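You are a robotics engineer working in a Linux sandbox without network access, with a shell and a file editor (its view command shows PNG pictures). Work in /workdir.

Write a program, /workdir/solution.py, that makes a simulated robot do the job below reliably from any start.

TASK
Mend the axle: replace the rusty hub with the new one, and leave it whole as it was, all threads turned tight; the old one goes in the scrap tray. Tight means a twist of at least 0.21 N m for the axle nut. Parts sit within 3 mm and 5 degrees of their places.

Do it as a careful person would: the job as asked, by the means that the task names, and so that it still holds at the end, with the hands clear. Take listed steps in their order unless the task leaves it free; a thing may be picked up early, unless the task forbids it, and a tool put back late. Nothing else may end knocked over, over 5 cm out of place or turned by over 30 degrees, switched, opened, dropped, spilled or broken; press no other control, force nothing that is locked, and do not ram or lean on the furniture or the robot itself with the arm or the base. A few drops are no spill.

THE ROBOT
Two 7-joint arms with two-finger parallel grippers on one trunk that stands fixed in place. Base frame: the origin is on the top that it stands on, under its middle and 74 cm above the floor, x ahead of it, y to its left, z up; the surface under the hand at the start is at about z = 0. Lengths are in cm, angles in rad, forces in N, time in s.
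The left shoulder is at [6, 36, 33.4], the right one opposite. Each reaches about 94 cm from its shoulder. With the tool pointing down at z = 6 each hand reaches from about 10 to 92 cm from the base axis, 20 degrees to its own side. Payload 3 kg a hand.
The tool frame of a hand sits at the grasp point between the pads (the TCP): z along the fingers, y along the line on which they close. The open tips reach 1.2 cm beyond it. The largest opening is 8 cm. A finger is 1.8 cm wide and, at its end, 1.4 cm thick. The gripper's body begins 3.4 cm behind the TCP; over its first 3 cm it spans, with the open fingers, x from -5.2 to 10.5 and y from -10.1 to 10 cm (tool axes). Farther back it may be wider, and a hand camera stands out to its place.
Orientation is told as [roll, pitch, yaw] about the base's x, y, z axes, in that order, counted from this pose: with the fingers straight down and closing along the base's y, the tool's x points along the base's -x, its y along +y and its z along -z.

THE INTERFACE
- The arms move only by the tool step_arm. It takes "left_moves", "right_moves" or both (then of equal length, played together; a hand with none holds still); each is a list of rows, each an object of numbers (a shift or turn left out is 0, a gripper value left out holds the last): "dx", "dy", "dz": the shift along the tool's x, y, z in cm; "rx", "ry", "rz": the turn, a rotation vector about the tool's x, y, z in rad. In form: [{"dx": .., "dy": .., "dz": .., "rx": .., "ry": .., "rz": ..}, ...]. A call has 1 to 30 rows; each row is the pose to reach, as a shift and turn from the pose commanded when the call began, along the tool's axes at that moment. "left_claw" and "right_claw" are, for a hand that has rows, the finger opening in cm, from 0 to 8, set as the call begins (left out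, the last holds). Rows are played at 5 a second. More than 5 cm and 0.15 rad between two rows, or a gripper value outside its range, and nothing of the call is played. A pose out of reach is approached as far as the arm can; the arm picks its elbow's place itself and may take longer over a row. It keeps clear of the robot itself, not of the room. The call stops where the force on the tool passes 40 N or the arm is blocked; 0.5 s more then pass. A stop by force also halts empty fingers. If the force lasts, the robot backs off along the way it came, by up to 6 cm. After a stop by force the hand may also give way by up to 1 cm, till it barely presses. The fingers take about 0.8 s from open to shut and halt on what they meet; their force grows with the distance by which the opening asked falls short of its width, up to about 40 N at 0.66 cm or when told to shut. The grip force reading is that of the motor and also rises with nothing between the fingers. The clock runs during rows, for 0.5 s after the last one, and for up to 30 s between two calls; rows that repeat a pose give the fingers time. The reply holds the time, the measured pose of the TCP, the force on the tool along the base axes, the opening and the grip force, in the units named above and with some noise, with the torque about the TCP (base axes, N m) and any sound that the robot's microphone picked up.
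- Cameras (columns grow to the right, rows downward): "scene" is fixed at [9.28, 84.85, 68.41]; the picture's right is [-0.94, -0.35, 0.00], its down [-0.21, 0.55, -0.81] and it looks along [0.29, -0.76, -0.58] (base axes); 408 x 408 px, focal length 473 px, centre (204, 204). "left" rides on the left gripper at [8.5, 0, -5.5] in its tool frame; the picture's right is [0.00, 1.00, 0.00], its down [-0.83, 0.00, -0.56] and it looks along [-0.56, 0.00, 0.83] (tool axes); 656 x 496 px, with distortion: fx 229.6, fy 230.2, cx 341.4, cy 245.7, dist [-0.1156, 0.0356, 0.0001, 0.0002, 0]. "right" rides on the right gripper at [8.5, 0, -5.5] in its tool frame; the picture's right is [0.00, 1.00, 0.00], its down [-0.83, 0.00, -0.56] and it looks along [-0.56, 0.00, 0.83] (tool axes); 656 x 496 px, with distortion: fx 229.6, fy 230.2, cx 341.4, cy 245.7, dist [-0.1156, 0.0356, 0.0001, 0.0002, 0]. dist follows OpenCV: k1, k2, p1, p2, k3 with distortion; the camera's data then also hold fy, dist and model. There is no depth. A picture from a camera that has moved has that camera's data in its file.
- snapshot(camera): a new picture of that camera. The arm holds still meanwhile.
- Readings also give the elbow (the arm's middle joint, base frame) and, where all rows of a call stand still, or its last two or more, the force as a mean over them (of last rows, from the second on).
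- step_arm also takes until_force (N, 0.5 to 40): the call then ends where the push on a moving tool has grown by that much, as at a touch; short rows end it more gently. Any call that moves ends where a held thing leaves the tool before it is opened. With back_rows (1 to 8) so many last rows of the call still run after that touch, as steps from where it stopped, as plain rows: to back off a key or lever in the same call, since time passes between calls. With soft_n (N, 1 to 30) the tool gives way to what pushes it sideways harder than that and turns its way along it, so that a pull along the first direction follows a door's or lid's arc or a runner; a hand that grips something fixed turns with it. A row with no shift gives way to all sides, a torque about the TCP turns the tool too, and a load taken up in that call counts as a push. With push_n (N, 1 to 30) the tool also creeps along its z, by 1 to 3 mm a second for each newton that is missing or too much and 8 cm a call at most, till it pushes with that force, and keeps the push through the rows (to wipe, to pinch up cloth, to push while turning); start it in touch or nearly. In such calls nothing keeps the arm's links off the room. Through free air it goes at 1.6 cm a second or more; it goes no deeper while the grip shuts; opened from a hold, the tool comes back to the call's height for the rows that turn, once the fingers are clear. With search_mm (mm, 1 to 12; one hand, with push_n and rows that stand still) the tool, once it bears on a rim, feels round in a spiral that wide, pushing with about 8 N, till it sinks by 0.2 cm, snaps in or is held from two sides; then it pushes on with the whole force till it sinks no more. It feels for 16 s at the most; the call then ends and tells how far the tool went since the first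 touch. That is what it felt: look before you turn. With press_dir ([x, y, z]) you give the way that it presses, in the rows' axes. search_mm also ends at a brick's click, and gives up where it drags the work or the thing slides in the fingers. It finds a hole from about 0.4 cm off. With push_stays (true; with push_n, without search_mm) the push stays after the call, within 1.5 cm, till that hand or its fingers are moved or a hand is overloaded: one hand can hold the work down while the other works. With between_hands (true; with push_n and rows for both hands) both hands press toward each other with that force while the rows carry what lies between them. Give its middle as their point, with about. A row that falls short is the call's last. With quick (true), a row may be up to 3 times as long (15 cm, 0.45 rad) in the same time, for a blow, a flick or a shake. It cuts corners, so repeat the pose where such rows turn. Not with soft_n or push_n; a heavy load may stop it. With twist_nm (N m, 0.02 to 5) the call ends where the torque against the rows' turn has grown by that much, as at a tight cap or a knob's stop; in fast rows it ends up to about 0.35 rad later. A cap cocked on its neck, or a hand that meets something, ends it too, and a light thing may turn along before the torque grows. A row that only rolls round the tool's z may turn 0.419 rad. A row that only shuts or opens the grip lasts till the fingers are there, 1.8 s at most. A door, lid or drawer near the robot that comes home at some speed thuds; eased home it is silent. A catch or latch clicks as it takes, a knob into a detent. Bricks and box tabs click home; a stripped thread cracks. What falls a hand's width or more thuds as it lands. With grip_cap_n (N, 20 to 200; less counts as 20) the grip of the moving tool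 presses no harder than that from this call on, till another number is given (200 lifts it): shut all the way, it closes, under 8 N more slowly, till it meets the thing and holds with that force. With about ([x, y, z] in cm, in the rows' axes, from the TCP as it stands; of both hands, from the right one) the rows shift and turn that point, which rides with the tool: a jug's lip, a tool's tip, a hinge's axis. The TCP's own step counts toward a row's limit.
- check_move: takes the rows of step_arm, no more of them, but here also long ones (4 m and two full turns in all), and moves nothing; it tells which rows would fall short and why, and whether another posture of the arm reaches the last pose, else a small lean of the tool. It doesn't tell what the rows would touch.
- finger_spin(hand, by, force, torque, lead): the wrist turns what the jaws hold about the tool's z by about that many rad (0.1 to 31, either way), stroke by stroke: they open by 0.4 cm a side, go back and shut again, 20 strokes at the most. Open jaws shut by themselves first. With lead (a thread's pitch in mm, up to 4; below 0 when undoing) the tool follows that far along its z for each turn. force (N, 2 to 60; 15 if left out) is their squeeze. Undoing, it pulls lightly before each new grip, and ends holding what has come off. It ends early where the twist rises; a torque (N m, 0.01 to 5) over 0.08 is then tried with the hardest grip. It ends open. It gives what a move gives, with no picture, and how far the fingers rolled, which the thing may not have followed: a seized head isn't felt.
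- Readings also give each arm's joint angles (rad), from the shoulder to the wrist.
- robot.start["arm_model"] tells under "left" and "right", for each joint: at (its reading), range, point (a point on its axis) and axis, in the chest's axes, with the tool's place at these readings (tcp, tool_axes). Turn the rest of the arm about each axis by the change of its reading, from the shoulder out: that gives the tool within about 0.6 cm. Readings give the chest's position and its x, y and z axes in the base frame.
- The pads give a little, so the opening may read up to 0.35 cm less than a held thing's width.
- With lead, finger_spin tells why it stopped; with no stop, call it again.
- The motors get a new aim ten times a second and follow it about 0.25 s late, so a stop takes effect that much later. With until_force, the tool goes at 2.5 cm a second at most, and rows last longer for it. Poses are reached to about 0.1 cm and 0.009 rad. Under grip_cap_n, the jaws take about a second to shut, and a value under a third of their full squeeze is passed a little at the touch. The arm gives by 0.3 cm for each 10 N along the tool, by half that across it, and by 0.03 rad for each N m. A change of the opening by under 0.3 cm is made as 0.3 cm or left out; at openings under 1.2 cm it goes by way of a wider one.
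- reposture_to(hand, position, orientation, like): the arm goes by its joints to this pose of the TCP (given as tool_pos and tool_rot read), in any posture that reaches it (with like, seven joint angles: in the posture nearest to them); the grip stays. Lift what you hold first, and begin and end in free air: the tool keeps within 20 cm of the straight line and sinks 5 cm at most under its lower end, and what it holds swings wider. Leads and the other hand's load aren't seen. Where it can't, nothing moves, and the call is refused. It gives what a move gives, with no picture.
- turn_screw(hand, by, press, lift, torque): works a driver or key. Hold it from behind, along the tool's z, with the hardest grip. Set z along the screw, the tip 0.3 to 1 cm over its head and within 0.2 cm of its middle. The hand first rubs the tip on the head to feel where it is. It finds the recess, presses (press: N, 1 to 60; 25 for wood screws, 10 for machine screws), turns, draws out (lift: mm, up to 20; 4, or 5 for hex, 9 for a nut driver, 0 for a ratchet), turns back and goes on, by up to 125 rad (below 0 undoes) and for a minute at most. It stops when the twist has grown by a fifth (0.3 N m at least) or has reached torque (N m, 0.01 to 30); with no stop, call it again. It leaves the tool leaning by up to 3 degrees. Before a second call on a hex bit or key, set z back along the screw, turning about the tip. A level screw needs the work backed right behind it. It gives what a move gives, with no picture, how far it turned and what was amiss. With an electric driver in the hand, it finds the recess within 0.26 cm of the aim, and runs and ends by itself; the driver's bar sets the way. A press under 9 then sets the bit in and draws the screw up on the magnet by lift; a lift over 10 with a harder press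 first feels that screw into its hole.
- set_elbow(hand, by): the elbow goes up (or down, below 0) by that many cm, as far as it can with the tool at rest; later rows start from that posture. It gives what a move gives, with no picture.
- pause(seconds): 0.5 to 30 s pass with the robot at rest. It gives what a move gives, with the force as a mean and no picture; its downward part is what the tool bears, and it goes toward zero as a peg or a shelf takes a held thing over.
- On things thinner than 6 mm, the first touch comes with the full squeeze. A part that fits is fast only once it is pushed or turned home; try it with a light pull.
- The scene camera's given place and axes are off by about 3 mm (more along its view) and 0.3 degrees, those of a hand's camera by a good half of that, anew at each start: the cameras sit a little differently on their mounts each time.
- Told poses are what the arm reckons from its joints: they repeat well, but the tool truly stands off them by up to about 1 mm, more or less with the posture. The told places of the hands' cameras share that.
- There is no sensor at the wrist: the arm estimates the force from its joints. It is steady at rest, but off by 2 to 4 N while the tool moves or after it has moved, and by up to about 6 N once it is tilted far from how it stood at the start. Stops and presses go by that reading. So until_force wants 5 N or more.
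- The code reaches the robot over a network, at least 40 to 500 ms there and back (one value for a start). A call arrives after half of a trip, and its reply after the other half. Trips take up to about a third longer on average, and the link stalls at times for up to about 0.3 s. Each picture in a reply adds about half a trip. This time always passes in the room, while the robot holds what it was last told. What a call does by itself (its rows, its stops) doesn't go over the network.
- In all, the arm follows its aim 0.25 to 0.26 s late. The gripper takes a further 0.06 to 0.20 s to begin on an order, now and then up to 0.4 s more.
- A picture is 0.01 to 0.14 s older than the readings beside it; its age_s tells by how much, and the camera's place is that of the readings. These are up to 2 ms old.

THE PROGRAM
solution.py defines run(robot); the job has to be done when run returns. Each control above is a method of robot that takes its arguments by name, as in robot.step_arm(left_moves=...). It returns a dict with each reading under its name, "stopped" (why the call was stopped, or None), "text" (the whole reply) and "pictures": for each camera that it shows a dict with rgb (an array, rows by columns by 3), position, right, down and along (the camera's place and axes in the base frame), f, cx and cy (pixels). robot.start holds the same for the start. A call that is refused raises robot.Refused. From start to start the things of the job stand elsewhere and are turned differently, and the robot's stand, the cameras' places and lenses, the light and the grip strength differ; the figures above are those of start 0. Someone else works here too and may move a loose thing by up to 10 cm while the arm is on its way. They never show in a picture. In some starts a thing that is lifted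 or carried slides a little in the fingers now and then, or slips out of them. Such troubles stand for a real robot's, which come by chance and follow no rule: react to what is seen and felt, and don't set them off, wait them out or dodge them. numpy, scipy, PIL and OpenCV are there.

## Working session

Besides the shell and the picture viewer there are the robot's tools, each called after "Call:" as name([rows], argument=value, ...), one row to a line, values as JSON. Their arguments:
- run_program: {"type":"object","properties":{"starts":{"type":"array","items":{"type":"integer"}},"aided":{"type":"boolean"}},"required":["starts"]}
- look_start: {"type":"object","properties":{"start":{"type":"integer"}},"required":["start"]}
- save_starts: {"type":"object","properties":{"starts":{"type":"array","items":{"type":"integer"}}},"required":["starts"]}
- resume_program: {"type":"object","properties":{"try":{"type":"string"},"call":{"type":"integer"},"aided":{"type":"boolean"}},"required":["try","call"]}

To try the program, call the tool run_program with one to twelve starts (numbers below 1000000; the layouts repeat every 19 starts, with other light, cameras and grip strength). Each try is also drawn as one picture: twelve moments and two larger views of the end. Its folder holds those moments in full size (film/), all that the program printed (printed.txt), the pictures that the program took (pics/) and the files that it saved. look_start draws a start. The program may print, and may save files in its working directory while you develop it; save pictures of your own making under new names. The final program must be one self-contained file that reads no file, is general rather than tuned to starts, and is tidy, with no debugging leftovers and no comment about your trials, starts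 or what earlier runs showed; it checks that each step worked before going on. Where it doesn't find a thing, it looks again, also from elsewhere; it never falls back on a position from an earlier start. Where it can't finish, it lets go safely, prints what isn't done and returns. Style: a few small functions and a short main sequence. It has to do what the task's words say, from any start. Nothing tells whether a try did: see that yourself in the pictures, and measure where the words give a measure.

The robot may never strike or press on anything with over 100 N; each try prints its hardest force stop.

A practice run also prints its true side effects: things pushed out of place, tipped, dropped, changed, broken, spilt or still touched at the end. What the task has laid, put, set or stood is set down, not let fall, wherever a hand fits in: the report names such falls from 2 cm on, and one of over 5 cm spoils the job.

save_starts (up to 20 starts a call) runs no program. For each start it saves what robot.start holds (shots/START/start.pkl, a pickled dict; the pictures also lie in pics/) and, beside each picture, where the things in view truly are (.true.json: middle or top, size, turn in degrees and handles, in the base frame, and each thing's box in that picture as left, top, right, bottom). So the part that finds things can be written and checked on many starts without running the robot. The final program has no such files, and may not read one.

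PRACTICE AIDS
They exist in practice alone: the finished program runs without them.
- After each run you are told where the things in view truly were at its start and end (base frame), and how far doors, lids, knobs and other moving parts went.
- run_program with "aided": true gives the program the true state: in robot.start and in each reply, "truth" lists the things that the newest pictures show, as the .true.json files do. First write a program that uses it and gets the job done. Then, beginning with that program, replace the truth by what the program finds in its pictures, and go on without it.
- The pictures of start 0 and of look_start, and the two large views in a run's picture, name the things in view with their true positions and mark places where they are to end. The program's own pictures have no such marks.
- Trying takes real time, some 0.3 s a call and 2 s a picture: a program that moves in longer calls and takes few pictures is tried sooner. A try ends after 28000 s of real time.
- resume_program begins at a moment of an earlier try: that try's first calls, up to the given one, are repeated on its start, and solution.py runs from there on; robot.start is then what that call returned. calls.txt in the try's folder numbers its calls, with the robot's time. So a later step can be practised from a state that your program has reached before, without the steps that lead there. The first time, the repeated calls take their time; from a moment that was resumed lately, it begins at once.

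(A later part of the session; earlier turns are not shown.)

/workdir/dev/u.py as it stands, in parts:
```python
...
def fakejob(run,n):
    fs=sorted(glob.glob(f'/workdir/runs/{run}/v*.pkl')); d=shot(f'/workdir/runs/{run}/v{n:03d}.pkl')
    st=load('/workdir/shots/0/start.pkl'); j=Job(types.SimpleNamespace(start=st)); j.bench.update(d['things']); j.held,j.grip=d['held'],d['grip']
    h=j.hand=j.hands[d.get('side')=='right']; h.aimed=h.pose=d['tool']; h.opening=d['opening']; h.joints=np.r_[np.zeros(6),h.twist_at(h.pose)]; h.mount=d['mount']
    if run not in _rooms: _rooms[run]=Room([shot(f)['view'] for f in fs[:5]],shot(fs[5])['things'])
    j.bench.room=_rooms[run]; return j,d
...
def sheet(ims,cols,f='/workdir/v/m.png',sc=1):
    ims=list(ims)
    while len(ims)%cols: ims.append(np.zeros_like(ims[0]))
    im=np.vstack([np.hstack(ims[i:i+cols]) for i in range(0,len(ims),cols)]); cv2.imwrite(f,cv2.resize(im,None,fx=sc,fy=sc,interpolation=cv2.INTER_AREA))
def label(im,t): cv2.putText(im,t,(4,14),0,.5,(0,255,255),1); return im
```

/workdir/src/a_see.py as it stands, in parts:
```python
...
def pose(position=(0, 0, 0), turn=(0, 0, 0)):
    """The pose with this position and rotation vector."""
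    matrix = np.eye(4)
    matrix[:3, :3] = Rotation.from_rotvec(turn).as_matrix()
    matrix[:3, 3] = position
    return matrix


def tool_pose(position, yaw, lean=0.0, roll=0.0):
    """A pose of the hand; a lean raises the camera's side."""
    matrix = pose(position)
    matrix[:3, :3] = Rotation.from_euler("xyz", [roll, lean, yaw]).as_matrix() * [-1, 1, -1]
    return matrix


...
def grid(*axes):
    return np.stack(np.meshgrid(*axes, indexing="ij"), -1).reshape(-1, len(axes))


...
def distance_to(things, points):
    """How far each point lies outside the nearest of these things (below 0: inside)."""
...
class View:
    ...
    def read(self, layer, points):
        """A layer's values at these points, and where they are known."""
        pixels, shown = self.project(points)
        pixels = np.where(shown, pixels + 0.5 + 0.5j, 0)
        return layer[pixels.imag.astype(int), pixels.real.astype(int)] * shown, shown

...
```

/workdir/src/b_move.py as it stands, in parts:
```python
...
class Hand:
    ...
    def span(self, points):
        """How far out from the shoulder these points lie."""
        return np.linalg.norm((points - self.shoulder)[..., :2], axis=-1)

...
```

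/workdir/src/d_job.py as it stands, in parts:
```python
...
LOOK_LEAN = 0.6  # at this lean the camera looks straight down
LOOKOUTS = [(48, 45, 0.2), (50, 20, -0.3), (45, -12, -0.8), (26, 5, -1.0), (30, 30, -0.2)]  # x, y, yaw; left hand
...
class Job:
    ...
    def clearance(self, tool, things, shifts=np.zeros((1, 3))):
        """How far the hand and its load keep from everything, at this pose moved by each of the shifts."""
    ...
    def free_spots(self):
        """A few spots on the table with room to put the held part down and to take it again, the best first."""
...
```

```bash
cd /workdir && cat src/d_job.py
```

```text
# ---------------------------------------------------------------- the job

CAMERA = (8.5, 0, -5.5)  # in the hand's frame
LOOK_LEAN = 0.6  # at this lean the camera looks straight down
LOOKOUTS = [(48, 45, 0.2), (50, 20, -0.3), (45, -12, -0.8), (26, 5, -1.0), (30, 30, -0.2)]  # x, y, yaw; left hand
MANNERS = [(0, False), (-0.3, False), (0.3, False), (0, True), (0.4, True), (-0.6, False), (0.6, False)]
SLACK = 2.8  # how much wider than a part the fingers open for it
TIGHT = 0.4  # N m
SPINS, TRIES = 6, 10


class Job:
    """The steps that the hands take on the bench. One hand works at a time while the other rests."""

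    def __init__(self, robot):
        self.robot, self.bench = robot, Bench()
        self.hands = [Hand(robot, "left"), Hand(robot, "right")]
        self.hand, self.held, self.grip = self.hands[0], None, None  # grip: the held part's pose in the hand
        self.studs = 0.0  # how the old hub was turned on the axle
        self.loose = set()  # which of the nut and the cap have been undone
        self.misses = []  # poses at which the last grasps failed

    # ------------------------------------------------------------ getting about

    def clearance(self, tool, things, shifts=np.zeros((1, 3))):
        """How far the hand and its load keep from everything, at this pose moved by each of the shifts."""
        points, radii = self.hand.balls(tool, min(self.hand.opening + SLACK * bool(self.held), 8))
        floor = (points[:, 2] - radii + 1.0).min() + shifts[:, 2]
        if self.held:
            load = hull(self.held, tool @ self.grip)[::2]
            points, radii = np.vstack([points, load]), np.r_[radii, np.zeros(len(load))]
        points = points + shifts[:, None]
        gaps = np.minimum(distance_to(things, points), self.bench.room.gap(points) - 1) - radii
        return np.minimum(gaps.min(1), 3 * floor)

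    def travel(self, target):
        """Go to the target, as low as the things in between allow. Close to them the hand feels its way down."""
        hand, things, lifts = self.hand, self.bench.others(self.held), np.arange(0, 32, 0.5)
        if hand.tangled() and not self.held:
            hand.untangle()
        path = [hand.aimed] + hand.route(target, 1.5)
        gaps = np.array([self.clearance(tool, things, lifts[:, None] * UP) for tool in path])
        need = lifts[np.argmax(gaps >= np.minimum(1.3, gaps.max(1, keepdims=True)), 1)]
        apart = abs(np.arange(len(path)) - np.arange(len(path))[:, None])
        arch = (ndimage.maximum_filter1d(need, 3) - 2.0 * apart).max(1)
        raised, stride = [shifted(tool, lift * UP) for tool, lift in zip(path, arch)], 1 if self.held else 2
        ending = [shifted(target, lift * UP) for lift in sorted({arch[-1], need[-1]}, reverse=True)]
        hand.go(*raised[stride * (arch[0] == 0):-1:stride], *ending, step=3.5)
        if need[-1] and hand.feel(target[2, 3], 0.45):
            raise Setback("the hand met something")
        hand.raise_elbow()

    def choose(self, poses, least, ignore=(), above=0.0):
        """The roomiest and handiest of these poses that has this clearance and is reached from above."""
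        rated = []
        for tool in poses:
            gap = self.clearance(tool, self.bench.others(*ignore))[0]
            misses = sum(np.linalg.norm(difference(tool, miss) * [1, 1, 1, 4, 4, 4]) < 2 for miss in self.misses)
            if gap > least and misses < 2:
                rated.append((min(gap, 2.5) + 4 * min(gap, 0) - self.hand.strain(tool) - 2 * misses, tool))
        rated.sort(key=lambda item: -item[0])
        return next((tool for _, tool in rated[:8] if self.hand.reaches(tool, above)), None)

    def hands_for(self, point, lean, first):
        """Both hands, the better one for working at this point and lean ahead of the other."""
        def strain(hand):
            return max(0, 33 - 26 * lean - hand.span(point), hand.span(point) - 72), hand is not first
        return sorted(self.hands, key=strain)

    def fitter(self, name):
        """The hand that takes this part off the axle or puts it on."""
        return self.hands_for(self.bench["axle"][:3, 3], PARTS[name].lean, self.hands[0])[0]

    def use(self, hand):
        """Go on with this hand."""
        if hand is not self.hand:
            self.travel(self.hand.rest)
            self.hand = hand
        if not hand.mount.any():
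            self.calibrate()

    # ------------------------------------------------------------ looking

    def look_down(self, point, height):
        """A picture from straight above a point."""
        for hand in self.hands_for(point, LOOK_LEAN, self.hand):
            self.use(hand)
            yaws = hand.yaw_at(point, np.arange(-2.4, 1.7, 0.4))
            for lift in (height, height + 8, height + 16):
                tool = self.choose([tool_pose(point + [2.5 * np.cos(yaw), 2.5 * np.sin(yaw), lift], yaw, LOOK_LEAN)
                                    for yaw in yaws], 1.0)
                if tool is not None:
                    self.travel(tool)
                    return hand.look()
        raise Setback("there is no place to look from")

    def look_round(self, point, radius):
        """Slanting pictures of something this big from three sides."""
        self.use(self.hands_for(point, 0.2, self.hand)[0])
        views = []
        for twist in (1.2, -0.7, -2.6)[::1 if self.hand.joints[6] > WRIST_MIDDLE else -1]:
            for back, size in ((4, 1), (0, 1), (8, 1.7), (0, 1.7), (-4, 1.7), (2, 2.6)):
                tools = [tool_pose(point + moved(pose(turn=yaw * UP), (-back, 0, (7 + radius) * size)), yaw)
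                         for yaw in self.hand.yaw_at(point, twist + np.array([-0.5, 0, 0.5]))]
                tool = self.choose([tool for tool in tools if self.hand.stretch(tool) > 22
                                    and self.bench.room.in_sight(point, moved(tool, CAMERA))], 1.0)
                if tool is not None:
                    self.travel(tool)
                    views.append(self.hand.look())
                    break
        return views

    def look_around(self, shift=0):
        """Pictures of the table from high above."""
        hand, views = self.hand, []
        for x, y, yaw in LOOKOUTS:
            tool = tool_pose((x + shift, y * hand.sign, 36), yaw * hand.sign, LOOK_LEAN)
            if not hand.reaches(tool, 0):
                continue
            if self.bench.room:
                self.travel(tool)
            else:
                hand.go(*hand.route(tool, 4.0))
            views.append(hand.look())
        return views

    def survey(self):
        """Find the axle, the new hub and the tray, and map the rest."""
        bench, views = self.bench, []
        wanted = {"rusty hub": [pose(HUB.seat * UP)], "new hub": [pose()], "tray": rests("tray")}
        self.hands[1].go(self.hands[1].rest)
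        for shift in (0, -5, 5):
            views = self.look_around(shift)
            for name in wanted.keys() - bench.keys():
                match, place = bench.refine(name, search(name, wanted[name], TABLE, views)[0], views, 0.5)
                if match > LEAST_MATCH[name]:
                    bench[name] = place
            if len(bench) == len(wanted):
                break
        else:
            raise GiveUp(f"not found: {', '.join(wanted.keys() - bench.keys())}")
        bench["rusty hub"][2, 3] = HUB.seat
        bench["axle"] = shifted(bench["rusty hub"], -HUB.seat * UP)
        bench["axle"] = best_turn("axle", bench, views)
        bench.update({name: bench.seat(name) for name in ("spacer", "nut", "cap")})
        bench.room = Room(views, bench)
        self.studs = heading(bench["rusty hub"][:3, 0]) - heading(bench["axle"][:3, 0])

    def calibrate(self):
        """Look at the axle from several sides, which tells its place and how the camera sits on the hand."""
        bench, views = self.bench, []
        above = bench["axle"][:3, 3] + 21 * UP
        for twist, lean in ((0, 0.55), (1.2, 0), (-2.0, 0), (-1.0, 0), (0, 0)):
            self.travel(tool_pose(above, self.hand.yaw_at(above, twist), lean))
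            views.append(self.hand.look())
        places = fit(bench.stack(), bench, views, (0.5, 0.07, 0.0), [0.17] * 3 + [0.003] * 3)
        if edge_share("axle", bench | places, views) < 0.3:
            self.hand.mount[:] = 0
            raise Setback("the axle could not be measured")
        bench.update(places)

    def measure_grip(self, view):
        """See how the held part sits in the fingers. Returns False if it is far from how it was taken."""
        name, things = self.held, self.bench | {self.held: self.hand.pose @ self.grip}
        things[name] = best_shift(name, things, [view], grid([0.0], [0.0], np.arange(-0.9, 0.5, 0.05)))
        things |= fit([name], things, [view], (0.1, 0.15, 0.03))
        seen = edge_share(name, things, [view]) > 0.3
        if seen:
            self.grip = np.linalg.inv(self.hand.pose) @ things[name]
        self.bench[name] = self.hand.pose @ self.grip
        return seen

    def check(self, name, turned_over=False):
        """Look whether a thing is where it should be; search for it if it isn't, or may lie otherwise."""
        if turned_over or name not in self.bench or not self.bench.measure(name, [self.hand.look()], 1.0):
            self.find(name)

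    def find(self, name):
        """Search for a thing that has fallen or was moved: first near its last place, then all over the table."""
        bench, tried, best = self.bench, [], (LEAST_MATCH[name], None)
        last = bench.pop(name, self.hand.pose)[:3, 3] * [1, 1, 0]
        for hand, shift in ((None, 0), (self.hands[0], 0), (self.hands[1], 0), (self.hands[0], 5)):
            self.use(hand or self.hand)
            self.hand.jaws(8)
            views = self.look_around(shift) if hand else [self.look_down(last, 26)]
            for spot in islice(bench.guesses(name, views, last, [] if shift else tried), 3):
                close = self.look_round(spot + middle(name, pose()), radius_of(name))
                if len(close) > 1:
                    best = max(best, bench.recognise(name, spot, close), key=lambda item: item[0])
                if best[0] > 1.3 * LEAST_MATCH[name]:
                    break
            if best[0] > (1 if hand else 1.3) * LEAST_MATCH[name]:
                bench[name] = best[1]
                return
        raise GiveUp(f"the {name} was not found")

    # ------------------------------------------------------------ handling

    def plan_grasp(self, name):
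        """Take the hand that gets at a part. Returns its pose and the manner of the grasp."""
        bench, on_axle = self.bench, self.bench.on_axle(name)
        for hand in self.hands_for(bench[name][:3, 3], PARTS[name].lean, self.fitter(name)):
            self.use(hand)
            hand.jaws(2 * radius_of(name) + SLACK)
            for least, manner in product((0.1, -0.8), MANNERS):
                tool = self.choose(grasps(name, bench[name], *manner), least, bench.stack() if on_axle else [name], 6)
                if tool is not None:
                    return tool, manner
        raise Setback("no hand can get at it")

    def reach_for(self, name):
        """Bring the open fingers around a part, correcting by sight on the way."""
        tool, manner = self.plan_grasp(name)
        self.misses.append(tool)
        bench, hand, on_axle = self.bench, self.hand, self.bench.on_axle(name)
        hover = max(hull(name, bench[name])[:, 2].max(), AXLE_TIP * on_axle) + 3.2 - tool[2, 3]
        hand.jaws(width(name, np.linalg.inv(tool) @ bench[name]) + SLACK)
        for height in (hover, 0):
            if height:
                self.travel(shifted(tool, height * UP))
            elif hand.feel(tool[2, 3], 0.45) and hand.pose[2, 3] > tool[2, 3] + 0.3:
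                raise Setback("the fingers met something")
            view = hand.look()
            if on_axle:
                bench.measure_axle(view)
            if not bench.measure(name, [view], 1.5 if height and not on_axle else 0.5):
                raise Setback("it is no longer there")
            tool = min(grasps(name, bench[name], *manner), default=tool,
                       key=lambda other: np.linalg.norm(difference(tool, other)[3:]))
            hand.aim(shifted(tool, height * UP))

    def take(self, name):
        """Grip a part and lift it clear; the nut is unscrewed."""
        self.reach_for(name)
        bench, hand = self.bench, self.hand
        grip = np.linalg.inv(hand.pose) @ bench[name]
        self.loose |= {name} & {"nut", "cap"}
        if name == "nut" and bench.over_axle(bench[name][:3, 3], 0.5) and upright(bench[name]):
            self.unscrew()
        else:
            hand.jaws(0)
        if abs(hand.opening - width(name, grip)) > 0.7:
            raise Setback("the fingers did not get hold of it")
        self.held, self.grip, self.misses = name, grip, []
        if bench.on_axle(name):
            hand.rise(1.0, step=0.15)
        self.lift()

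    def unscrew(self):
        """Turn the nut off its thread. Near the thread's end, a light pull tells whether it is free."""
        hand, top = self.hand, THREAD_START + PARTS["nut"].grip
        hand.jaws(4.5)
        for _ in range(SPINS):
            if (hand.pose[2, 3] > top - 0.3 and hand.tug()) or hand.spin(-1, "come off"):
                return
        raise Setback("it does not come off its thread")

    def tighten(self):
        """Turn the held nut down its thread till it is tight."""
        self.held, self.bench["nut"] = None, self.bench.seat("nut")
        if not any(self.hand.spin(1, "rose to the torque", torque=TIGHT) for _ in range(SPINS)):
            raise Setback("it does not get tight")

    def lift(self):
        """Raise the held part straight up, off the axle or the table."""
        self.bench[self.held] = self.hand.pose @ self.grip
        clear = AXLE_TIP + 1.3 - hull(self.held, self.bench[self.held])[:, 2].min()
        self.hand.rise(max(clear, 0.1) if self.bench.on_axle(self.held) else 1.5)

    def tilt_at(self, lean):
        """The held part's tilt at this lean of the hand."""
        tilt = tilt_of(tool_pose((0, 0, 0), 0, lean) @ self.grip)
        return min(tilt, np.pi - tilt) if PARTS[self.held].either_way else tilt

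    def can_grasp(self, name, place):
        return any(self.clearance(tool, self.bench.others(name))[0] > 0.3 for tool in grasps(name, place))

    def carry(self, goals, height, ignore=()):
        """Bring the held part above the best place in the first group of goals that has one. Returns that place."""
        for group in goals:
            tool = self.choose([goal @ np.linalg.inv(self.grip) for goal in group], -0.3, [self.held, *ignore], height)
            if tool is not None:
                self.travel(shifted(tool, height * UP))
                return tool @ self.grip
        raise Setback("the hand cannot get to its place")

    def release(self):
        """Open the fingers and raise them till they are above everything around them."""
        if self.held:
            self.bench[self.held], self.held = self.hand.pose @ self.grip, None
        self.hand.jaws(self.hand.opening + 1.6)
        lifts = np.arange(0, 20, 0.5)
        below = self.hand.pose[:3, 3] + grid([-3, 0, 3], [-3, 0, 3], [-2.8]) + lifts[:, None, None] * UP
        blocked = (distance_to(self.bench, below).min(1) < 0.3) | (below[:, 0, 2] < 0)
        self.hand.rise(lifts[blocked].max(initial=0) + 0.5)

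    def set_down(self, spots):
        """Put the held part down on one of these spots, as upright as the hand can turn it."""
        name, hand, toppled = self.held, self.hand, not upright(self.bench[self.held])
        lean = min(np.linspace(*LEANS, 131), key=lambda lean: self.tilt_at(lean) + 0.1 * abs(lean))
        goals = [[resting(name, tool_pose(spot, yaw, lean) @ self.grip, spot) for yaw in around(16)] for spot in spots]
        if self.tilt_at(lean) > 0.6:
            goals = [[goal for goal in group if self.can_grasp(name, settled(name, goal))] for group in goals] + goals
        goal = self.carry(goals, 1.5)
        self.measure_grip(hand.look())
        hand.aim(shifted(goal, 1.2 * UP) @ np.linalg.inv(self.grip))
        if not hand.feel(hand.pose[2, 3] - 2.5, 0.2):
            raise Setback("it did not come to stand")
        self.release()
        self.bench[name] = settled(name, shifted(goal, (self.bench[name] - goal)[:3, 3] * [1, 1, 0]))
        self.check(name, turned_over=toppled and upright(self.bench[name]))

    def free_spots(self):
        """A few spots on the table with room to put the held part down and to take it again, the best first."""
        name, bench, axle = self.held, self.bench, self.bench["axle"][:3, 3]
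        spots = TABLE[::7][bench.room.bare_around(TABLE[::7]) > radius_of(name) + 3]
        spots = spots[distance_to(bench.others(name), spots) > radius_of(name) + 3]
        gaps = [self.clearance(tool_pose(axle + PARTS[name].grip * UP, yaw, PARTS[name].lean), bench.others(name),
                               spots - axle) for yaw in around(8)]
        merit = np.minimum(np.sort(gaps, 0)[-5:], 2.5).sum(0) + 0.5 * np.minimum(bench.room.bare_around(spots), 12)
        merit += 0.5 * np.minimum(bench.room.gap(spots + 24 * UP), 18)
        merit += 0.5 * np.minimum(spots[:, 0] - 26, 0) - 0.12 * np.linalg.norm(spots - axle, axis=1)
        for hand in (self.hand, self.fitter(name)):
            merit += np.minimum(15 - abs(hand.span(spots) - 53), 0)
        for _ in range(4):
            best = spots[merit.argmax()]
            merit[np.linalg.norm(spots - best, axis=1) < 8] = -np.inf
            yield best

    def park(self):
        self.set_down(self.free_spots())

    def slide_on(self, name, depth):
        """Bring the held part down over the axle till its underside is at this height."""
        bench, hand = self.bench, self.hand
        turns = np.arange(4) * np.pi / 2 + self.studs if name == "new hub" else around(16)
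        goals = [bench["axle"] @ pose(depth * UP, turn * UP) for turn in turns]
        goal, view = self.carry([goals], AXLE_TIP + 1.3 - depth, bench.stack()), hand.look()
        if not self.measure_grip(view):
            raise Setback("it sits askew in the fingers")
        bench.measure_axle(view, name)
        goal[:3, 3] = moved(bench["axle"], depth * UP)
        tool = goal @ np.linalg.inv(self.grip)
        hand.aim(shifted(tool, (AXLE_TIP + 0.6 - depth) * UP))
        hand.feel(tool[2, 3] - 0.5)
        if hand.pose[2, 3] > tool[2, 3] + 0.3:
            hand.press(9, search_mm=4)
        if hand.pose[2, 3] > tool[2, 3] + 0.9:
            raise Setback("it does not go onto the axle")

    def press_home(self):
        """Press the held cap till it clicks."""
        for force in (20, 30):
            self.hand.press(force, rows=8)
            if "snap" in " ".join(self.hand.heard):
                return
        raise Setback("it does not click home")

    def recover(self, name, afresh=False):
        """After a setback: put down what the hand still holds, draw back, and see where the part is."""
        hand = self.hand
        lost = self.held and ("left the tool" in hand.stopped or abs(hand.opening - width(name, self.grip)) > 0.7)
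        if self.held and not lost:
            self.lift()
        else:
            self.release()
        if afresh:
            hand.untangle()
        if self.held:
            self.park()
        if lost or afresh:
            self.find(name)
        else:
            self.check(name)

    def withdraw(self):
        """Put down whatever the hand still holds, here if nowhere else, and leave the work."""
        if self.held:
            with suppress(GiveUp, Setback, self.robot.Refused):
                self.recover(self.held)
        with suppress(Setback, self.robot.Refused):
            if self.held:
                self.hand.feel(1.0)
                self.release()
            self.hand.rise(max(26 - self.hand.pose[2, 3], 0.1))

    # ------------------------------------------------------------ the steps; each says whether it is done

    def take_off(self, name):
        if self.bench[name][2, 3] > 0.3 or not upright(self.bench[name]):
            self.take(name)
            self.park()
        return self.bench[name][2, 3] <= 0.3 and upright(self.bench[name])

    def scrap(self, name):
        if not self.bench.in_tray(name):
            self.take(name)
            self.set_down([moved(self.bench["tray"], TRAY_FLOOR * UP)])
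        self.look_down(self.bench["tray"][:3, 3], 22)
        self.check("tray")
        return self.bench.in_tray(name)

    def put_on(self, name):
        if self.bench.seated(name) and name not in self.loose:
            return True
        self.take(name)
        if self.hand is not self.fitter(name) or self.tilt_at(PARTS[name].lean) > 0.15:
            self.park()
            return False
        self.hand.heard.clear()
        self.slide_on(name, THREAD_START if name == "nut" else PARTS[name].seat)
        if name == "cap":
            self.press_home()
        if name == "nut":
            self.tighten()
        self.loose.discard(name)
        self.release()
        self.check(name)
        return self.bench.seated(name)

    def keep_at(self, step, name):
        """Do a step; after a setback let go, look where the part is and do it again."""
        setbacks, pending = [], False
        for _ in range(TRIES):
            try:
                if pending:
                    self.recover(name, afresh=setbacks.count(setbacks[-1]) > 1)
                pending = False
                if step(name):
                    return
            except (Setback, self.robot.Refused) as setback:
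                print(f"{name}: {setback}")
                setbacks, pending = setbacks + [str(setback)], True
        raise GiveUp("it did not work in several tries")


def run(robot):
    job = Job(robot)
    steps = [(job.take_off, "cap"), (job.take_off, "nut"), (job.take_off, "spacer"), (job.scrap, "rusty hub"),
             (job.put_on, "new hub"), (job.put_on, "spacer"), (job.put_on, "nut"), (job.put_on, "cap")]
    try:
        job.survey()
        while steps:
            job.keep_at(*steps[0])
            steps.pop(0)
        print("The axle is mended.")
    except (GiveUp, Setback, robot.Refused) as reason:
        print(f"Stopped: {reason}. Not done:", ", ".join(f"{step.__name__} {name}" for step, name in steps))
    job.withdraw()
```

```bash
cd /workdir && cat src/z_debug.py src/x_right.py src/y_drops.py && cat dev/ed.py dev/u.py dev/t23.py && cat lg.sh sm.sh ev.sh && ls
```

```text
# ======== debug wrapper (not part of the final program)
import pickle, time as _time
np.set_printoptions(precision=2, suppress=True, linewidth=220)
_NM = {'dust cap': 'cap', 'axle nut': 'nut', 'thrust spacer': 'spacer', 'rusty hub': 'rusty hub', 'new hub': 'new hub', 'scrap tray': 'tray'}
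_LOG, _DEPTH, _S, _STACK = open("log.txt", "w", buffering=1), [0], dict(t=0, n=0, truth={}, job=None, shots=[]), []
def _log(*a): print(f"{_S['n']:3d} {_S['t']:6.1f}" + "  " * _DEPTH[0], *a, file=_LOG)
class _Counting:
    def __init__(s, r): s._r, s.start = r, r.start
    def __getattr__(s, k):
        def call(**a): _S['n'] += 1; return getattr(s._r, k)(**a)
        return call
class _Robot:
    def __init__(s, r): s._r, s.start, s.Refused = _Counting(r), r.start, r.Refused
    def __getattr__(s, k):
        def call(**a):
            hook = globals().get("_HOOK")
            r = hook(s._r, k, a) if hook else getattr(s._r, k)(**a)
            _S['t'] = r.get('time', _S['t']); j = _S['job']; sd = j.hand.side
            for t in r.get('truth') or []:
                if t['name'] in _NM and k == 'snapshot': _S['truth'][_NM[t['name']]] = t
            if k == 'snapshot':
                p = dict(r['pictures'][a['camera']]); h = j.hand
                pickle.dump(dict(pic={q: v for q, v in p.items() if q != 'rgb'}, png=cv2.imencode('.png', p['rgb'])[1], truth=r.get('truth'), things=dict(j.bench), mount=h.mount.copy(), white=h.white / h.white[1], opening=h.opening, tool=h.pose, held=j.held, grip=j.grip, stack=list(_STACK), who=_S.get('who'), side=sd, studs=j.studs, group=_S.get('group')), open(f"v{_S['n']:03d}.pkl", "wb"))
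                _log("snapshot")
            elif k == 'check_move':
                if "every row is in reach" not in r['text']: _log("check: NO", r['text'].split("\n")[-1][:130])
            else:
                ex = [l[:60] for l in r['text'].split("\n") if l.startswith(("heard", "fingers rolled")) or ("out of reach" in l and k != 'set_elbow')]
                o = {q: (len(v) if q.endswith('moves') else v) for q, v in a.items() if q not in ("press_dir", "hand", "force", "lead", "position", "orientation", "like")}
                _log(k[:4] + ('R' if sd == 'right' else ''), *[f"{q[-5:]}={v:.3g}" for q, v in o.items()], np.array(r[sd + '_tool_pos']), np.array(r[sd + '_tool_rot']), 'F', np.array(r[sd + '_wrist_force']).round(), 'op', r[sd + '_opening'], *(['q', np.array(r[sd + '_joint angles']).round(1)] if k != 'step_arm' or len(a.get(sd + '_moves', [])) > 12 else []), *ex, (r['stopped'] or '').split('hand): ')[-1][:60])
            return r
        return call
def _vs(name):
    j, t = _S['job'], _S['truth'].get(name)
    if name not in j.bench: return f"(true {t.get('centre')} tilt {t.get('tilt')})" if t else ''
    p = j.bench[name]; m = middle(name, p)
    o = f"at {m} yaw {np.degrees(heading(p[:3, 0])):.0f} tilt {np.degrees(tilt_of(p)):.0f}"
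    if t: o += f" ERR {m - (t.get('centre') or t['top'])} true tilt {t.get('tilt')} yaw {t['yaw']}"
    return o
def _wrap(cls, name):
    f = getattr(cls, name)
    def g(self, *a, **k):
        if cls is Job: _S['job'] = self
        j = _S['job']; who = a[0] if a and isinstance(a[0], str) else j.held
        if name == 'look_round': _S['group'] = (_S['n'], a[0])
        if who and name in ('find', 'take', 'check'): _S['who'] = who
        if name not in ('measure', 'measure_grip', 'measure_axle', 'look_round', 'refine', 'travel', 'lift', 'guesses', 'recognise', 'release', 'carry'): _log(">", name, who or '', _vs(who) if name in ('take',) else '')
        _DEPTH[0] += 1; _STACK.append(name); before = j.bench.get('axle'); g0 = j.grip
        try: r = f(self, *a, **k)
        except (Setback, GiveUp) as e:
            if not hasattr(e, 'told'): _log("SETBACK", e); e.told = 1
            raise
        finally: _DEPTH[0] -= 1; _STACK.pop()
        if name == 'refine': _S['match'] = r[0]
        if name == 'refine' and 'measure' not in _STACK: _S.setdefault('refs', []).append(f"{r[0]:.2f}/{np.degrees(tilt_of(r[1])):.0f}")
        if name in ('recognise', 'survey'): _log("refines", *a[1:2], *_S.pop('refs', []), *([f"=> {r[0]:.2f}", middle(who, r[1]) if r[0] else '', len(a[2])] if name == 'recognise' else []))
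        if name == 'measure': _log("measure", who, r, f"m={_S['match']:.2f}", _vs(who))
        if name == 'measure_grip': _log("grip", who, r, f"e={edge_share(who, j.bench, [a[0]]):.2f}", 'change', difference(g0, j.grip), _vs(who))
        if name in ('measure_axle', 'calibrate'): _log("axle", j.bench['axle'][:3, 3], difference(before, j.bench['axle'])[:3], j.hand.mount if name == 'calibrate' else '')
        if name in ('take_off', 'scrap', 'put_on', 'find'): _log("<", name, who, r, _vs(who), f"cpu {_time.process_time():.0f}")
        return r
    g.__name__ = name; setattr(cls, name, g)
for _n in "survey calibrate measure measure_axle measure_grip refine recognise look_round travel lift check find take carry release set_down slide_on press_home recover take_off scrap put_on turn_over".split():
    for _c in (Job, Bench):
        if hasattr(_c, _n): _wrap(_c, _n)
_run = run
def run(robot):
    try: _run(_Robot(robot))
    finally: _log("END cpu", _time.process_time())


# ======== practice: drop the cap and the nut again and again, and set them upright
def _run(robot):
    job = Job(robot); job.survey(); rng = np.random.default_rng(int(robot.start['pictures']['left']['rgb'].sum()) % 100000)
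    for name, n in _PLAN:
        job.keep_at(job.take_off, name)
        for k in range(n):
            try:
                job.take(name); spot = next(job.free_spots()); h = job.hand
                job.travel(tool_pose(spot + rng.uniform(5, 11) * UP, h.yaw_at(spot, rng.uniform(-1.5, 0)), 0))
                h.go(tool_pose(h.aimed[:3, 3], angles_of(h.aimed)[0], rng.uniform(0.8, 1.25)))
                _log("PRACTICE DROP", name, h.pose[:3, 3]); h.jaws(7); h.go(tool_pose(h.aimed[:3, 3] + 4 * UP, angles_of(h.aimed)[0], 0.5)); job.held = None
                job.bench[name] = h.pose; t0 = _S['t']; job.find(name); t1 = _S['truth'].get(name, {}).get('tilt')
                job.keep_at(job.take_off, name)
                print(name, k, 'from', t1, 'to', _S['truth'][name].get('tilt'), f"{_S['t'] - t0:.0f}s")
            except (Setback, GiveUp) as e:
                print(name, k, 'FAILED', e); job.withdraw(); return
    job.withdraw()
_PLAN = [("cap", 2), ("nut", 4)]


# ======== practice drops (not part of the final program)
_DROP_P = 0.3
def _HOOK(robot, name, args):
    j = _S['job']
    if 'rng' not in _S: _S['rng'] = np.random.default_rng(int(robot.start['pictures']['left']['rgb'].sum()) % 100000)
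    rng = _S['rng']
    if name == 'step_arm' and j and j.held and _STACK[-1] in ('travel', 'lift') and _S.get('drops', 0) < 7 and rng.random() < _DROP_P * (0.4 if _STACK[-1] == 'lift' else 1):
        _S['drops'] = _S.get('drops', 0) + 1; sd = j.hand.side; mv, cl = sd + '_moves', sd + '_claw'
        rows = args[mv]; k = int(rng.integers(1, max(2, len(rows) - 1)))
        P = [pose([r[q] for q in ROW_KEYS[:3]], [r[q] for q in ROW_KEYS[3:]]) for r in rows]
        r = robot.step_arm(**{mv: rows[:k]})
        rest = [dict(zip(ROW_KEYS, map(float, difference(np.eye(4), np.linalg.inv(P[k - 1]) @ p)))) for p in P[k:k + 2]] or [{}]
        _log("PRACTICE DROP", j.held, "at", np.array(r[sd + '_tool_pos']))
        robot.step_arm(**{mv: rest, cl: min(8, r[sd + '_opening'] + 0.9)})
        r = dict(robot.step_arm(**{mv: [{}], cl: 0})); r['stopped'] = 'practice: it left the tool'
        return r
    return getattr(robot, name)(**args)
def sub(f,a,b):
    s=open(f).read(); assert s.count(a)==1,(f,a,s.count(a)); open(f,'w').write(s.replace(a,b))
def between_(f,a,b,new):
    s=open(f).read(); i=s.index(a); k=s.index(b,i); open(f,'w').write(s[:i]+new+s[k:])
B='/workdir/src/b_move.py'; C='/workdir/src/c_bench.py'; D='/workdir/src/d_job.py'; A='/workdir/src/a_see.py'; Z='/workdir/src/z_debug.py'
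import sys,pickle,glob,time,types
exec(''.join(open(f'/workdir/src/{n}.py').read() for n in ('a_see','b_move','c_bench','d_job')))
np.set_printoptions(precision=2,suppress=True,linewidth=200)
def load(f): return pickle.load(open(f,'rb'))
def shot(f,mount=None):
    d=load(f); p=dict(d['pic'],rgb=cv2.imdecode(d['png'],1)); d['view']=View(p,d['opening'],d['mount'] if mount is None else mount,d['white']); return d
_rooms={}
def fakejob(run,n):
    fs=sorted(glob.glob(f'/workdir/runs/{run}/v*.pkl')); d=shot(f'/workdir/runs/{run}/v{n:03d}.pkl')
    st=load('/workdir/shots/0/start.pkl'); j=Job(types.SimpleNamespace(start=st)); j.bench.update(d['things']); j.held,j.grip=d['held'],d['grip']
    h=j.hand=j.hands[d.get('side')=='right']; h.aimed=h.pose=d['tool']; h.opening=d['opening']; h.joints=np.r_[np.zeros(6),h.twist_at(h.pose)]; h.mount=d['mount']
    if run not in _rooms: _rooms[run]=Room([shot(f)['view'] for f in fs[:5]],shot(fs[5])['things'])
    j.bench.room=_rooms[run]; return j,d
NM = {'dust cap': 'cap', 'axle nut': 'nut', 'thrust spacer': 'spacer', 'rusty hub': 'rusty hub', 'new hub': 'new hub', 'scrap tray': 'tray'}
def truth(d,name): return next((t for t in d['truth'] or [] if NM.get(t['name'])==name and 'centre' in t),None)
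def draw(view,things,names,box=None,sc=3,gain=.75,out=640):
    im=view.picture['rgb'][...,::-1]; pts=[np.zeros(0,complex)]
    for n in names:
        px,sh=view.project(moved(things[n],outline(n,things,view.eye,.25))[:,0]); pts.append(px[sh])
    px=np.concatenate(pts)
    if box is None:
        c=px.mean() if len(px) else 340+240j; h=int(320/sc); box=(int(c.real)-h,int(c.imag)-h,2*h)
    x0,y0,w=box; sc=out/w; M=np.float32([[sc,0,-(x0-.5)*sc-.5],[0,sc,-(y0-.5)*sc-.5]])
    im=cv2.warpAffine((255*(im/255.)**gain).astype(np.uint8),M,(out,out),flags=cv2.INTER_CUBIC)
    for p in px: cv2.circle(im,(int((M[0]@[p.real,p.imag,1])*16),int((M[1]@[p.real,p.imag,1])*16)),12,(0,255,0),-1,cv2.LINE_AA,4)
    return im
def sheet(ims,cols,f='/workdir/v/m.png',sc=1):
    ims=list(ims)
    while len(ims)%cols: ims.append(np.zeros_like(ims[0]))
    im=np.vstack([np.hstack(ims[i:i+cols]) for i in range(0,len(ims),cols)]); cv2.imwrite(f,cv2.resize(im,None,fx=sc,fy=sc,interpolation=cv2.INTER_AREA))
def label(im,t): cv2.putText(im,t,(4,14),0,.5,(0,255,255),1); return im
exec(open('/workdir/dev/u.py').read())
ims=[]
for r in (79,91,93,94,81,82):
    run=f'033_start{r}'; fs=sorted(glob.glob(f'/workdir/runs/{run}/v*.pkl')); j,d=fakejob(run,int(fs[10][-7:-4])); b=j.bench; h=j.hand
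    R=b.room; H=(R.gaps==0).sum(2); im=np.zeros(H.shape+(3,),np.uint8); im[R.bare>0]=(120,80,40); im[H>0]=np.c_[0*H[H>0],H[H>0]*8,255+0*H[H>0]]
    cells=grid(np.arange(92),np.arange(130),[0.2])+R.CORNER
    for z in (0.2,2): im[(distance_to(b,cells+[0,0,z-.2])<0.3).reshape(92,130)]=(200,200,200)
    sp=h.span(cells).reshape(92,130); im[(abs(sp-39)<.5)|(abs(sp-67)<.5)]=(0,120,0)
    for n in ('cap','nut','spacer'):
        s=next(b.free_spots(n,[h,h])); b[n]=pose(s); p=(s-R.CORNER).astype(int); cv2.circle(im,(int(p[1]),int(p[0])),2,(255,0,255),-1)
    ims.append(label(cv2.resize(im[::-1,::-1],None,fx=3.2,fy=3.2,interpolation=0),str(r)))
sheet(ims,3)
#!/bin/sh
# lg.sh run [grep -v pattern]: condensed log
grep -v "snapshot\|> release\|> carry\|_claw=[1-9]" /workdir/runs/$1/log.txt | sed 's/  */ /g; s/\[ /[/g; s/ \]/]/g; s/the force on the tool changed.*/TOUCH/; s/left hand would fall short: //; s/step moves/m/' | cut -c1-${2:-170}
#!/bin/sh
# sm.sh run [width]: events only
grep "SETBACK\|PRACTICE\|refines\|< \|False\|check: NO\|repo \|heard: \(thud\|crack\|clat\)\|out of reach\|END" /workdir/runs/$1/log.txt | grep -v "< take_off .* True\|< put_on .* True\|< scrap .* True\|slipped" | sed 's/  */ /g; s/\[ /[/g; s/ \]/]/g; s/ cpu [0-9]*$//; s/true tilt/T/; s/ yaw [-0-9.]*//g; s/^ *\([0-9]*\) [0-9.]* /\1 /; s/\(refines \[[^]]*\]\).* =>/\1 =>/; s/hand would fall short.*(row [0-9]*://; s/PRACTICE //' | awk '/check: NO/{n++; if(n>1) next} !/check: NO/{n=0} NR>1{print}' | cut -c1-${2:-120}
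#!/bin/sh
# ev.sh run: grasps, set-downs and finds
grep "SETBACK\|PRACTICE\|< find\|False\|_claw=0 \|grip \|repo " /workdir/runs/$1/log.txt | grep -v "< take_off\|< put_on" | sed 's/  */ /g; s/\[ /[/g; s/ \]/]/g; s/ cpu [0-9]*$//; s/true tilt/T/; s/ yaw [-0-9.]*//g; s/^ *\([0-9]*\) [0-9.]* /\1 /; s/step\(R*\) moves=1 _claw=0/GRASP\1/; s/ F \[.*\] op/ op/; s/ change \[[^]]*\]//; s/ None at//' | cut -c1-${2:-110}
__pycache__
dev
ev.sh
lg.sh
mk.sh
pics
runs
shots
sm.sh
solution.py
src
src_v1
src_v2
src_v3
src_v4
start0
v
```

```bash
cd /workdir && ls runs | grep "^03[45]" && cat > dev/t23.py <<'EOF'
exec(open('/workdir/dev/u.py').read())
ims=[]
for r in sys.argv[1:]:
    run=r; fs=sorted(glob.glob(f'/workdir/runs/{run}/v*.pkl')); j,d=fakejob(run,int(fs[10][-7:-4])); b=j.bench; h=j.hand
    R=b.room; H=(R.gaps==0).sum(2); im=np.zeros(H.shape+(3,),np.uint8); im[R.bare>0]=(120,80,40); im[H>0]=np.c_[0*H[H>0],np.minimum(H[H>0]*8,255),255+0*H[H>0]]; im[H>=36]=(60,60,60)
    cells=grid(np.arange(92),np.arange(140),[0.2])+R.CORNER
    for z in (0.2,2): im[(distance_to(b,cells+[0,0,z-.2])<0.3).reshape(92,140)]=(200,200,200)
    sp=h.span(cells).reshape(92,140); im[(abs(sp-39)<.5)|(abs(sp-67)<.5)]=(0,120,0)
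    for n in ('cap','nut','spacer'):
        j.held=n; j.grip=np.eye(4)
        s=next(j.free_spots()); b[n]=pose(s); p=(s-R.CORNER).astype(int); cv2.circle(im,(int(p[1]),int(p[0])),2,(255,0,255),-1)
    j.held=None
    out=[]
    for hh in j.hands:
        j.hand=hh; hh.opening=8
        out+=[j.clearance(hh.rest,b)[0],j.clearance(hh.plain,b)[0]]+[j.clearance(tool_pose((x,y*hh.sign,36),yaw*hh.sign,LOOK_LEAN),b)[0] for x,y,yaw in LOOKOUTS]
    print(r,np.array(out).round(0))
    ims.append(label(cv2.resize(im[::-1,::-1],None,fx=3.0,fy=3.0,interpolation=0),str(r)))
sheet(ims,3)
EOF
python3 dev/t23.py 035_start0 035_start1 035_start2 035_start3 035_start4 035_start5 035_start6 035_start7 035_start8 035_start9 035_start10 035_start11
```

```text
034_start102
034_start104
034_start106
034_start107
034_start108
034_start79
034_start80
034_start81
034_start82
034_start91
034_start94
034_start95
035_start0
035_start1
035_start10
035_start11
035_start2
035_start3
035_start4
035_start5
035_start6
035_start7
035_start8
035_start9
035_start0 [20. 13.  8.  6. 16. 18. 17. 11. 14.  1. 11.  9. 18. 15.]
035_start1 [17. 13.  6.  6. 17. 19. 10. 24. 13.  8. 10. 11. 19. 18.]
035_start2 [17. 13.  7.  7. 21. 18. 16. 24. 14.  8. 11. 12. 18. 17.]
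035_start3 [17. 13.  6.  6. 13. 19. 10. 24. 13.  7. 10.  8. 19. 18.]
035_start4 [13. 13.  7.  6. 15. 19. 14. 18. 13.  8. 11.  9. 18. 15.]
035_start5 [12. 15. 10. 10.  6. 14. 18. 16.  6.  1.  4.  8. 14.  9.]
035_start6 [17. 13.  6.  6. 14. 19. 14. 24. 13.  7. 10.  9. 18. 17.]
035_start7 [17. 13.  6.  6. 13. 19. 13. 24. 13.  8. 10.  8. 19. 18.]
035_start8 [20. 13.  7.  8. 20. 20. 16. 11. 13.  1. 11. 15. 19. 15.]
035_start9 [23. 13.  6.  6. 13. 22. 13. 11. 13. -1.  9.  8. 22. 10.]
035_start10 [13. 13.  6.  7. 21. 18. 10. 18. 14.  8. 11. 12. 18. 14.]
035_start11 [20. 13.  6.  8. 20. 18. 14. 11. 14.  1. 11. 16. 18. 15.]
```

View /workdir/v/m.png

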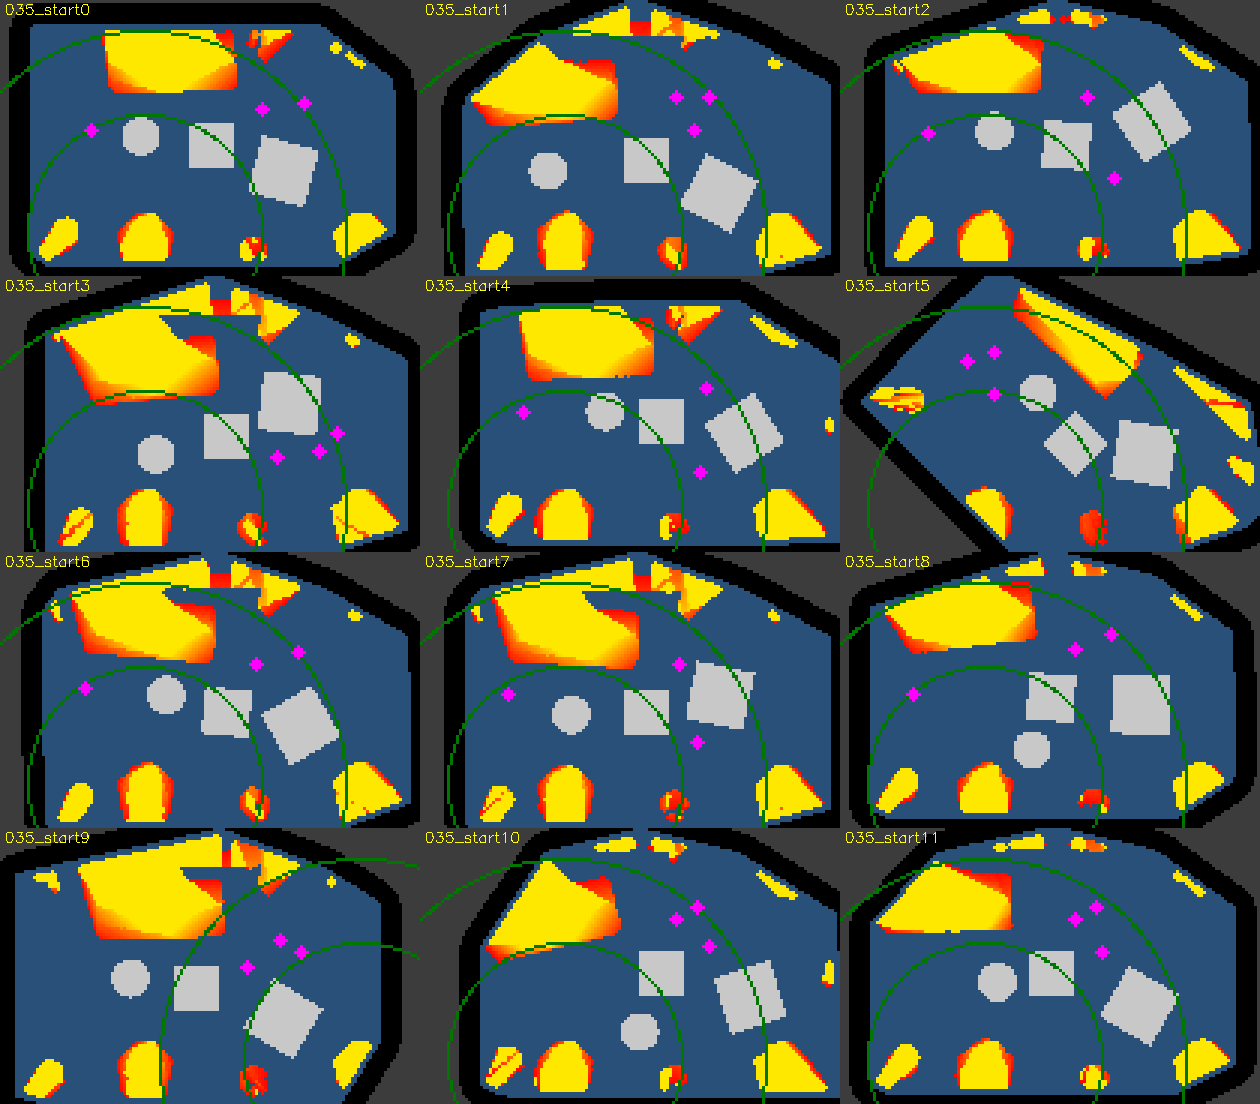

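```bash
cd /workdir && for s in 3 6 7; do echo "== $s"; cat runs/035_start$s/printed.txt | tail -12; done; n=$(grep -n SETBACK runs/035_start3/log.txt | head -20); echo "$n" | cut -c1-150
```

```text
== 3
cap 0 FAILED the arm did not get there
== 6
cap 0 from 90 to 0 309s
cap 1 from 180 to 0 91s
nut: the arm was stopped (stopped in row 5 (left hand): the arm was blocked; the commanded pose is now the measured one)
nut: the arm was stopped (stopped in row 2 (left hand): the arm was blocked; the commanded pose is now the measured one)
nut: the arm was stopped (stopped in row 2 (left hand): the arm was blocked (hand on something outside); the commanded pose is now the measured one)
nut: the arm was stopped (stopped in row 2 (left hand): the arm was blocked (hand on something outside); the commanded pose is now the measured one)
nut: the arm was stopped (stopped in row 2 (left hand): the arm was blocked; the commanded pose is now the measured one)
nut: the arm was stopped (stopped in row 3 (left hand): the arm was blocked; the commanded pose is now the measured one)
nut 0 from 180 to 0 122s
nut 1 from 180 to 0 81s
nut 2 from 0 to 0 28s
nut 3 from 0 to 0 14s
== 7
cap: the arm did not get there
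cap: the arm did not get there
cap: the arm did not get there
cap: the arm did not get there
cap: the arm did not get there
cap: the arm did not get there
cap: the arm did not get there
cap: the arm did not get there
cap: the arm did not get there
cap 0 FAILED it did not work in several tries
77: 67  102.3       SETBACK the arm did not get there
```

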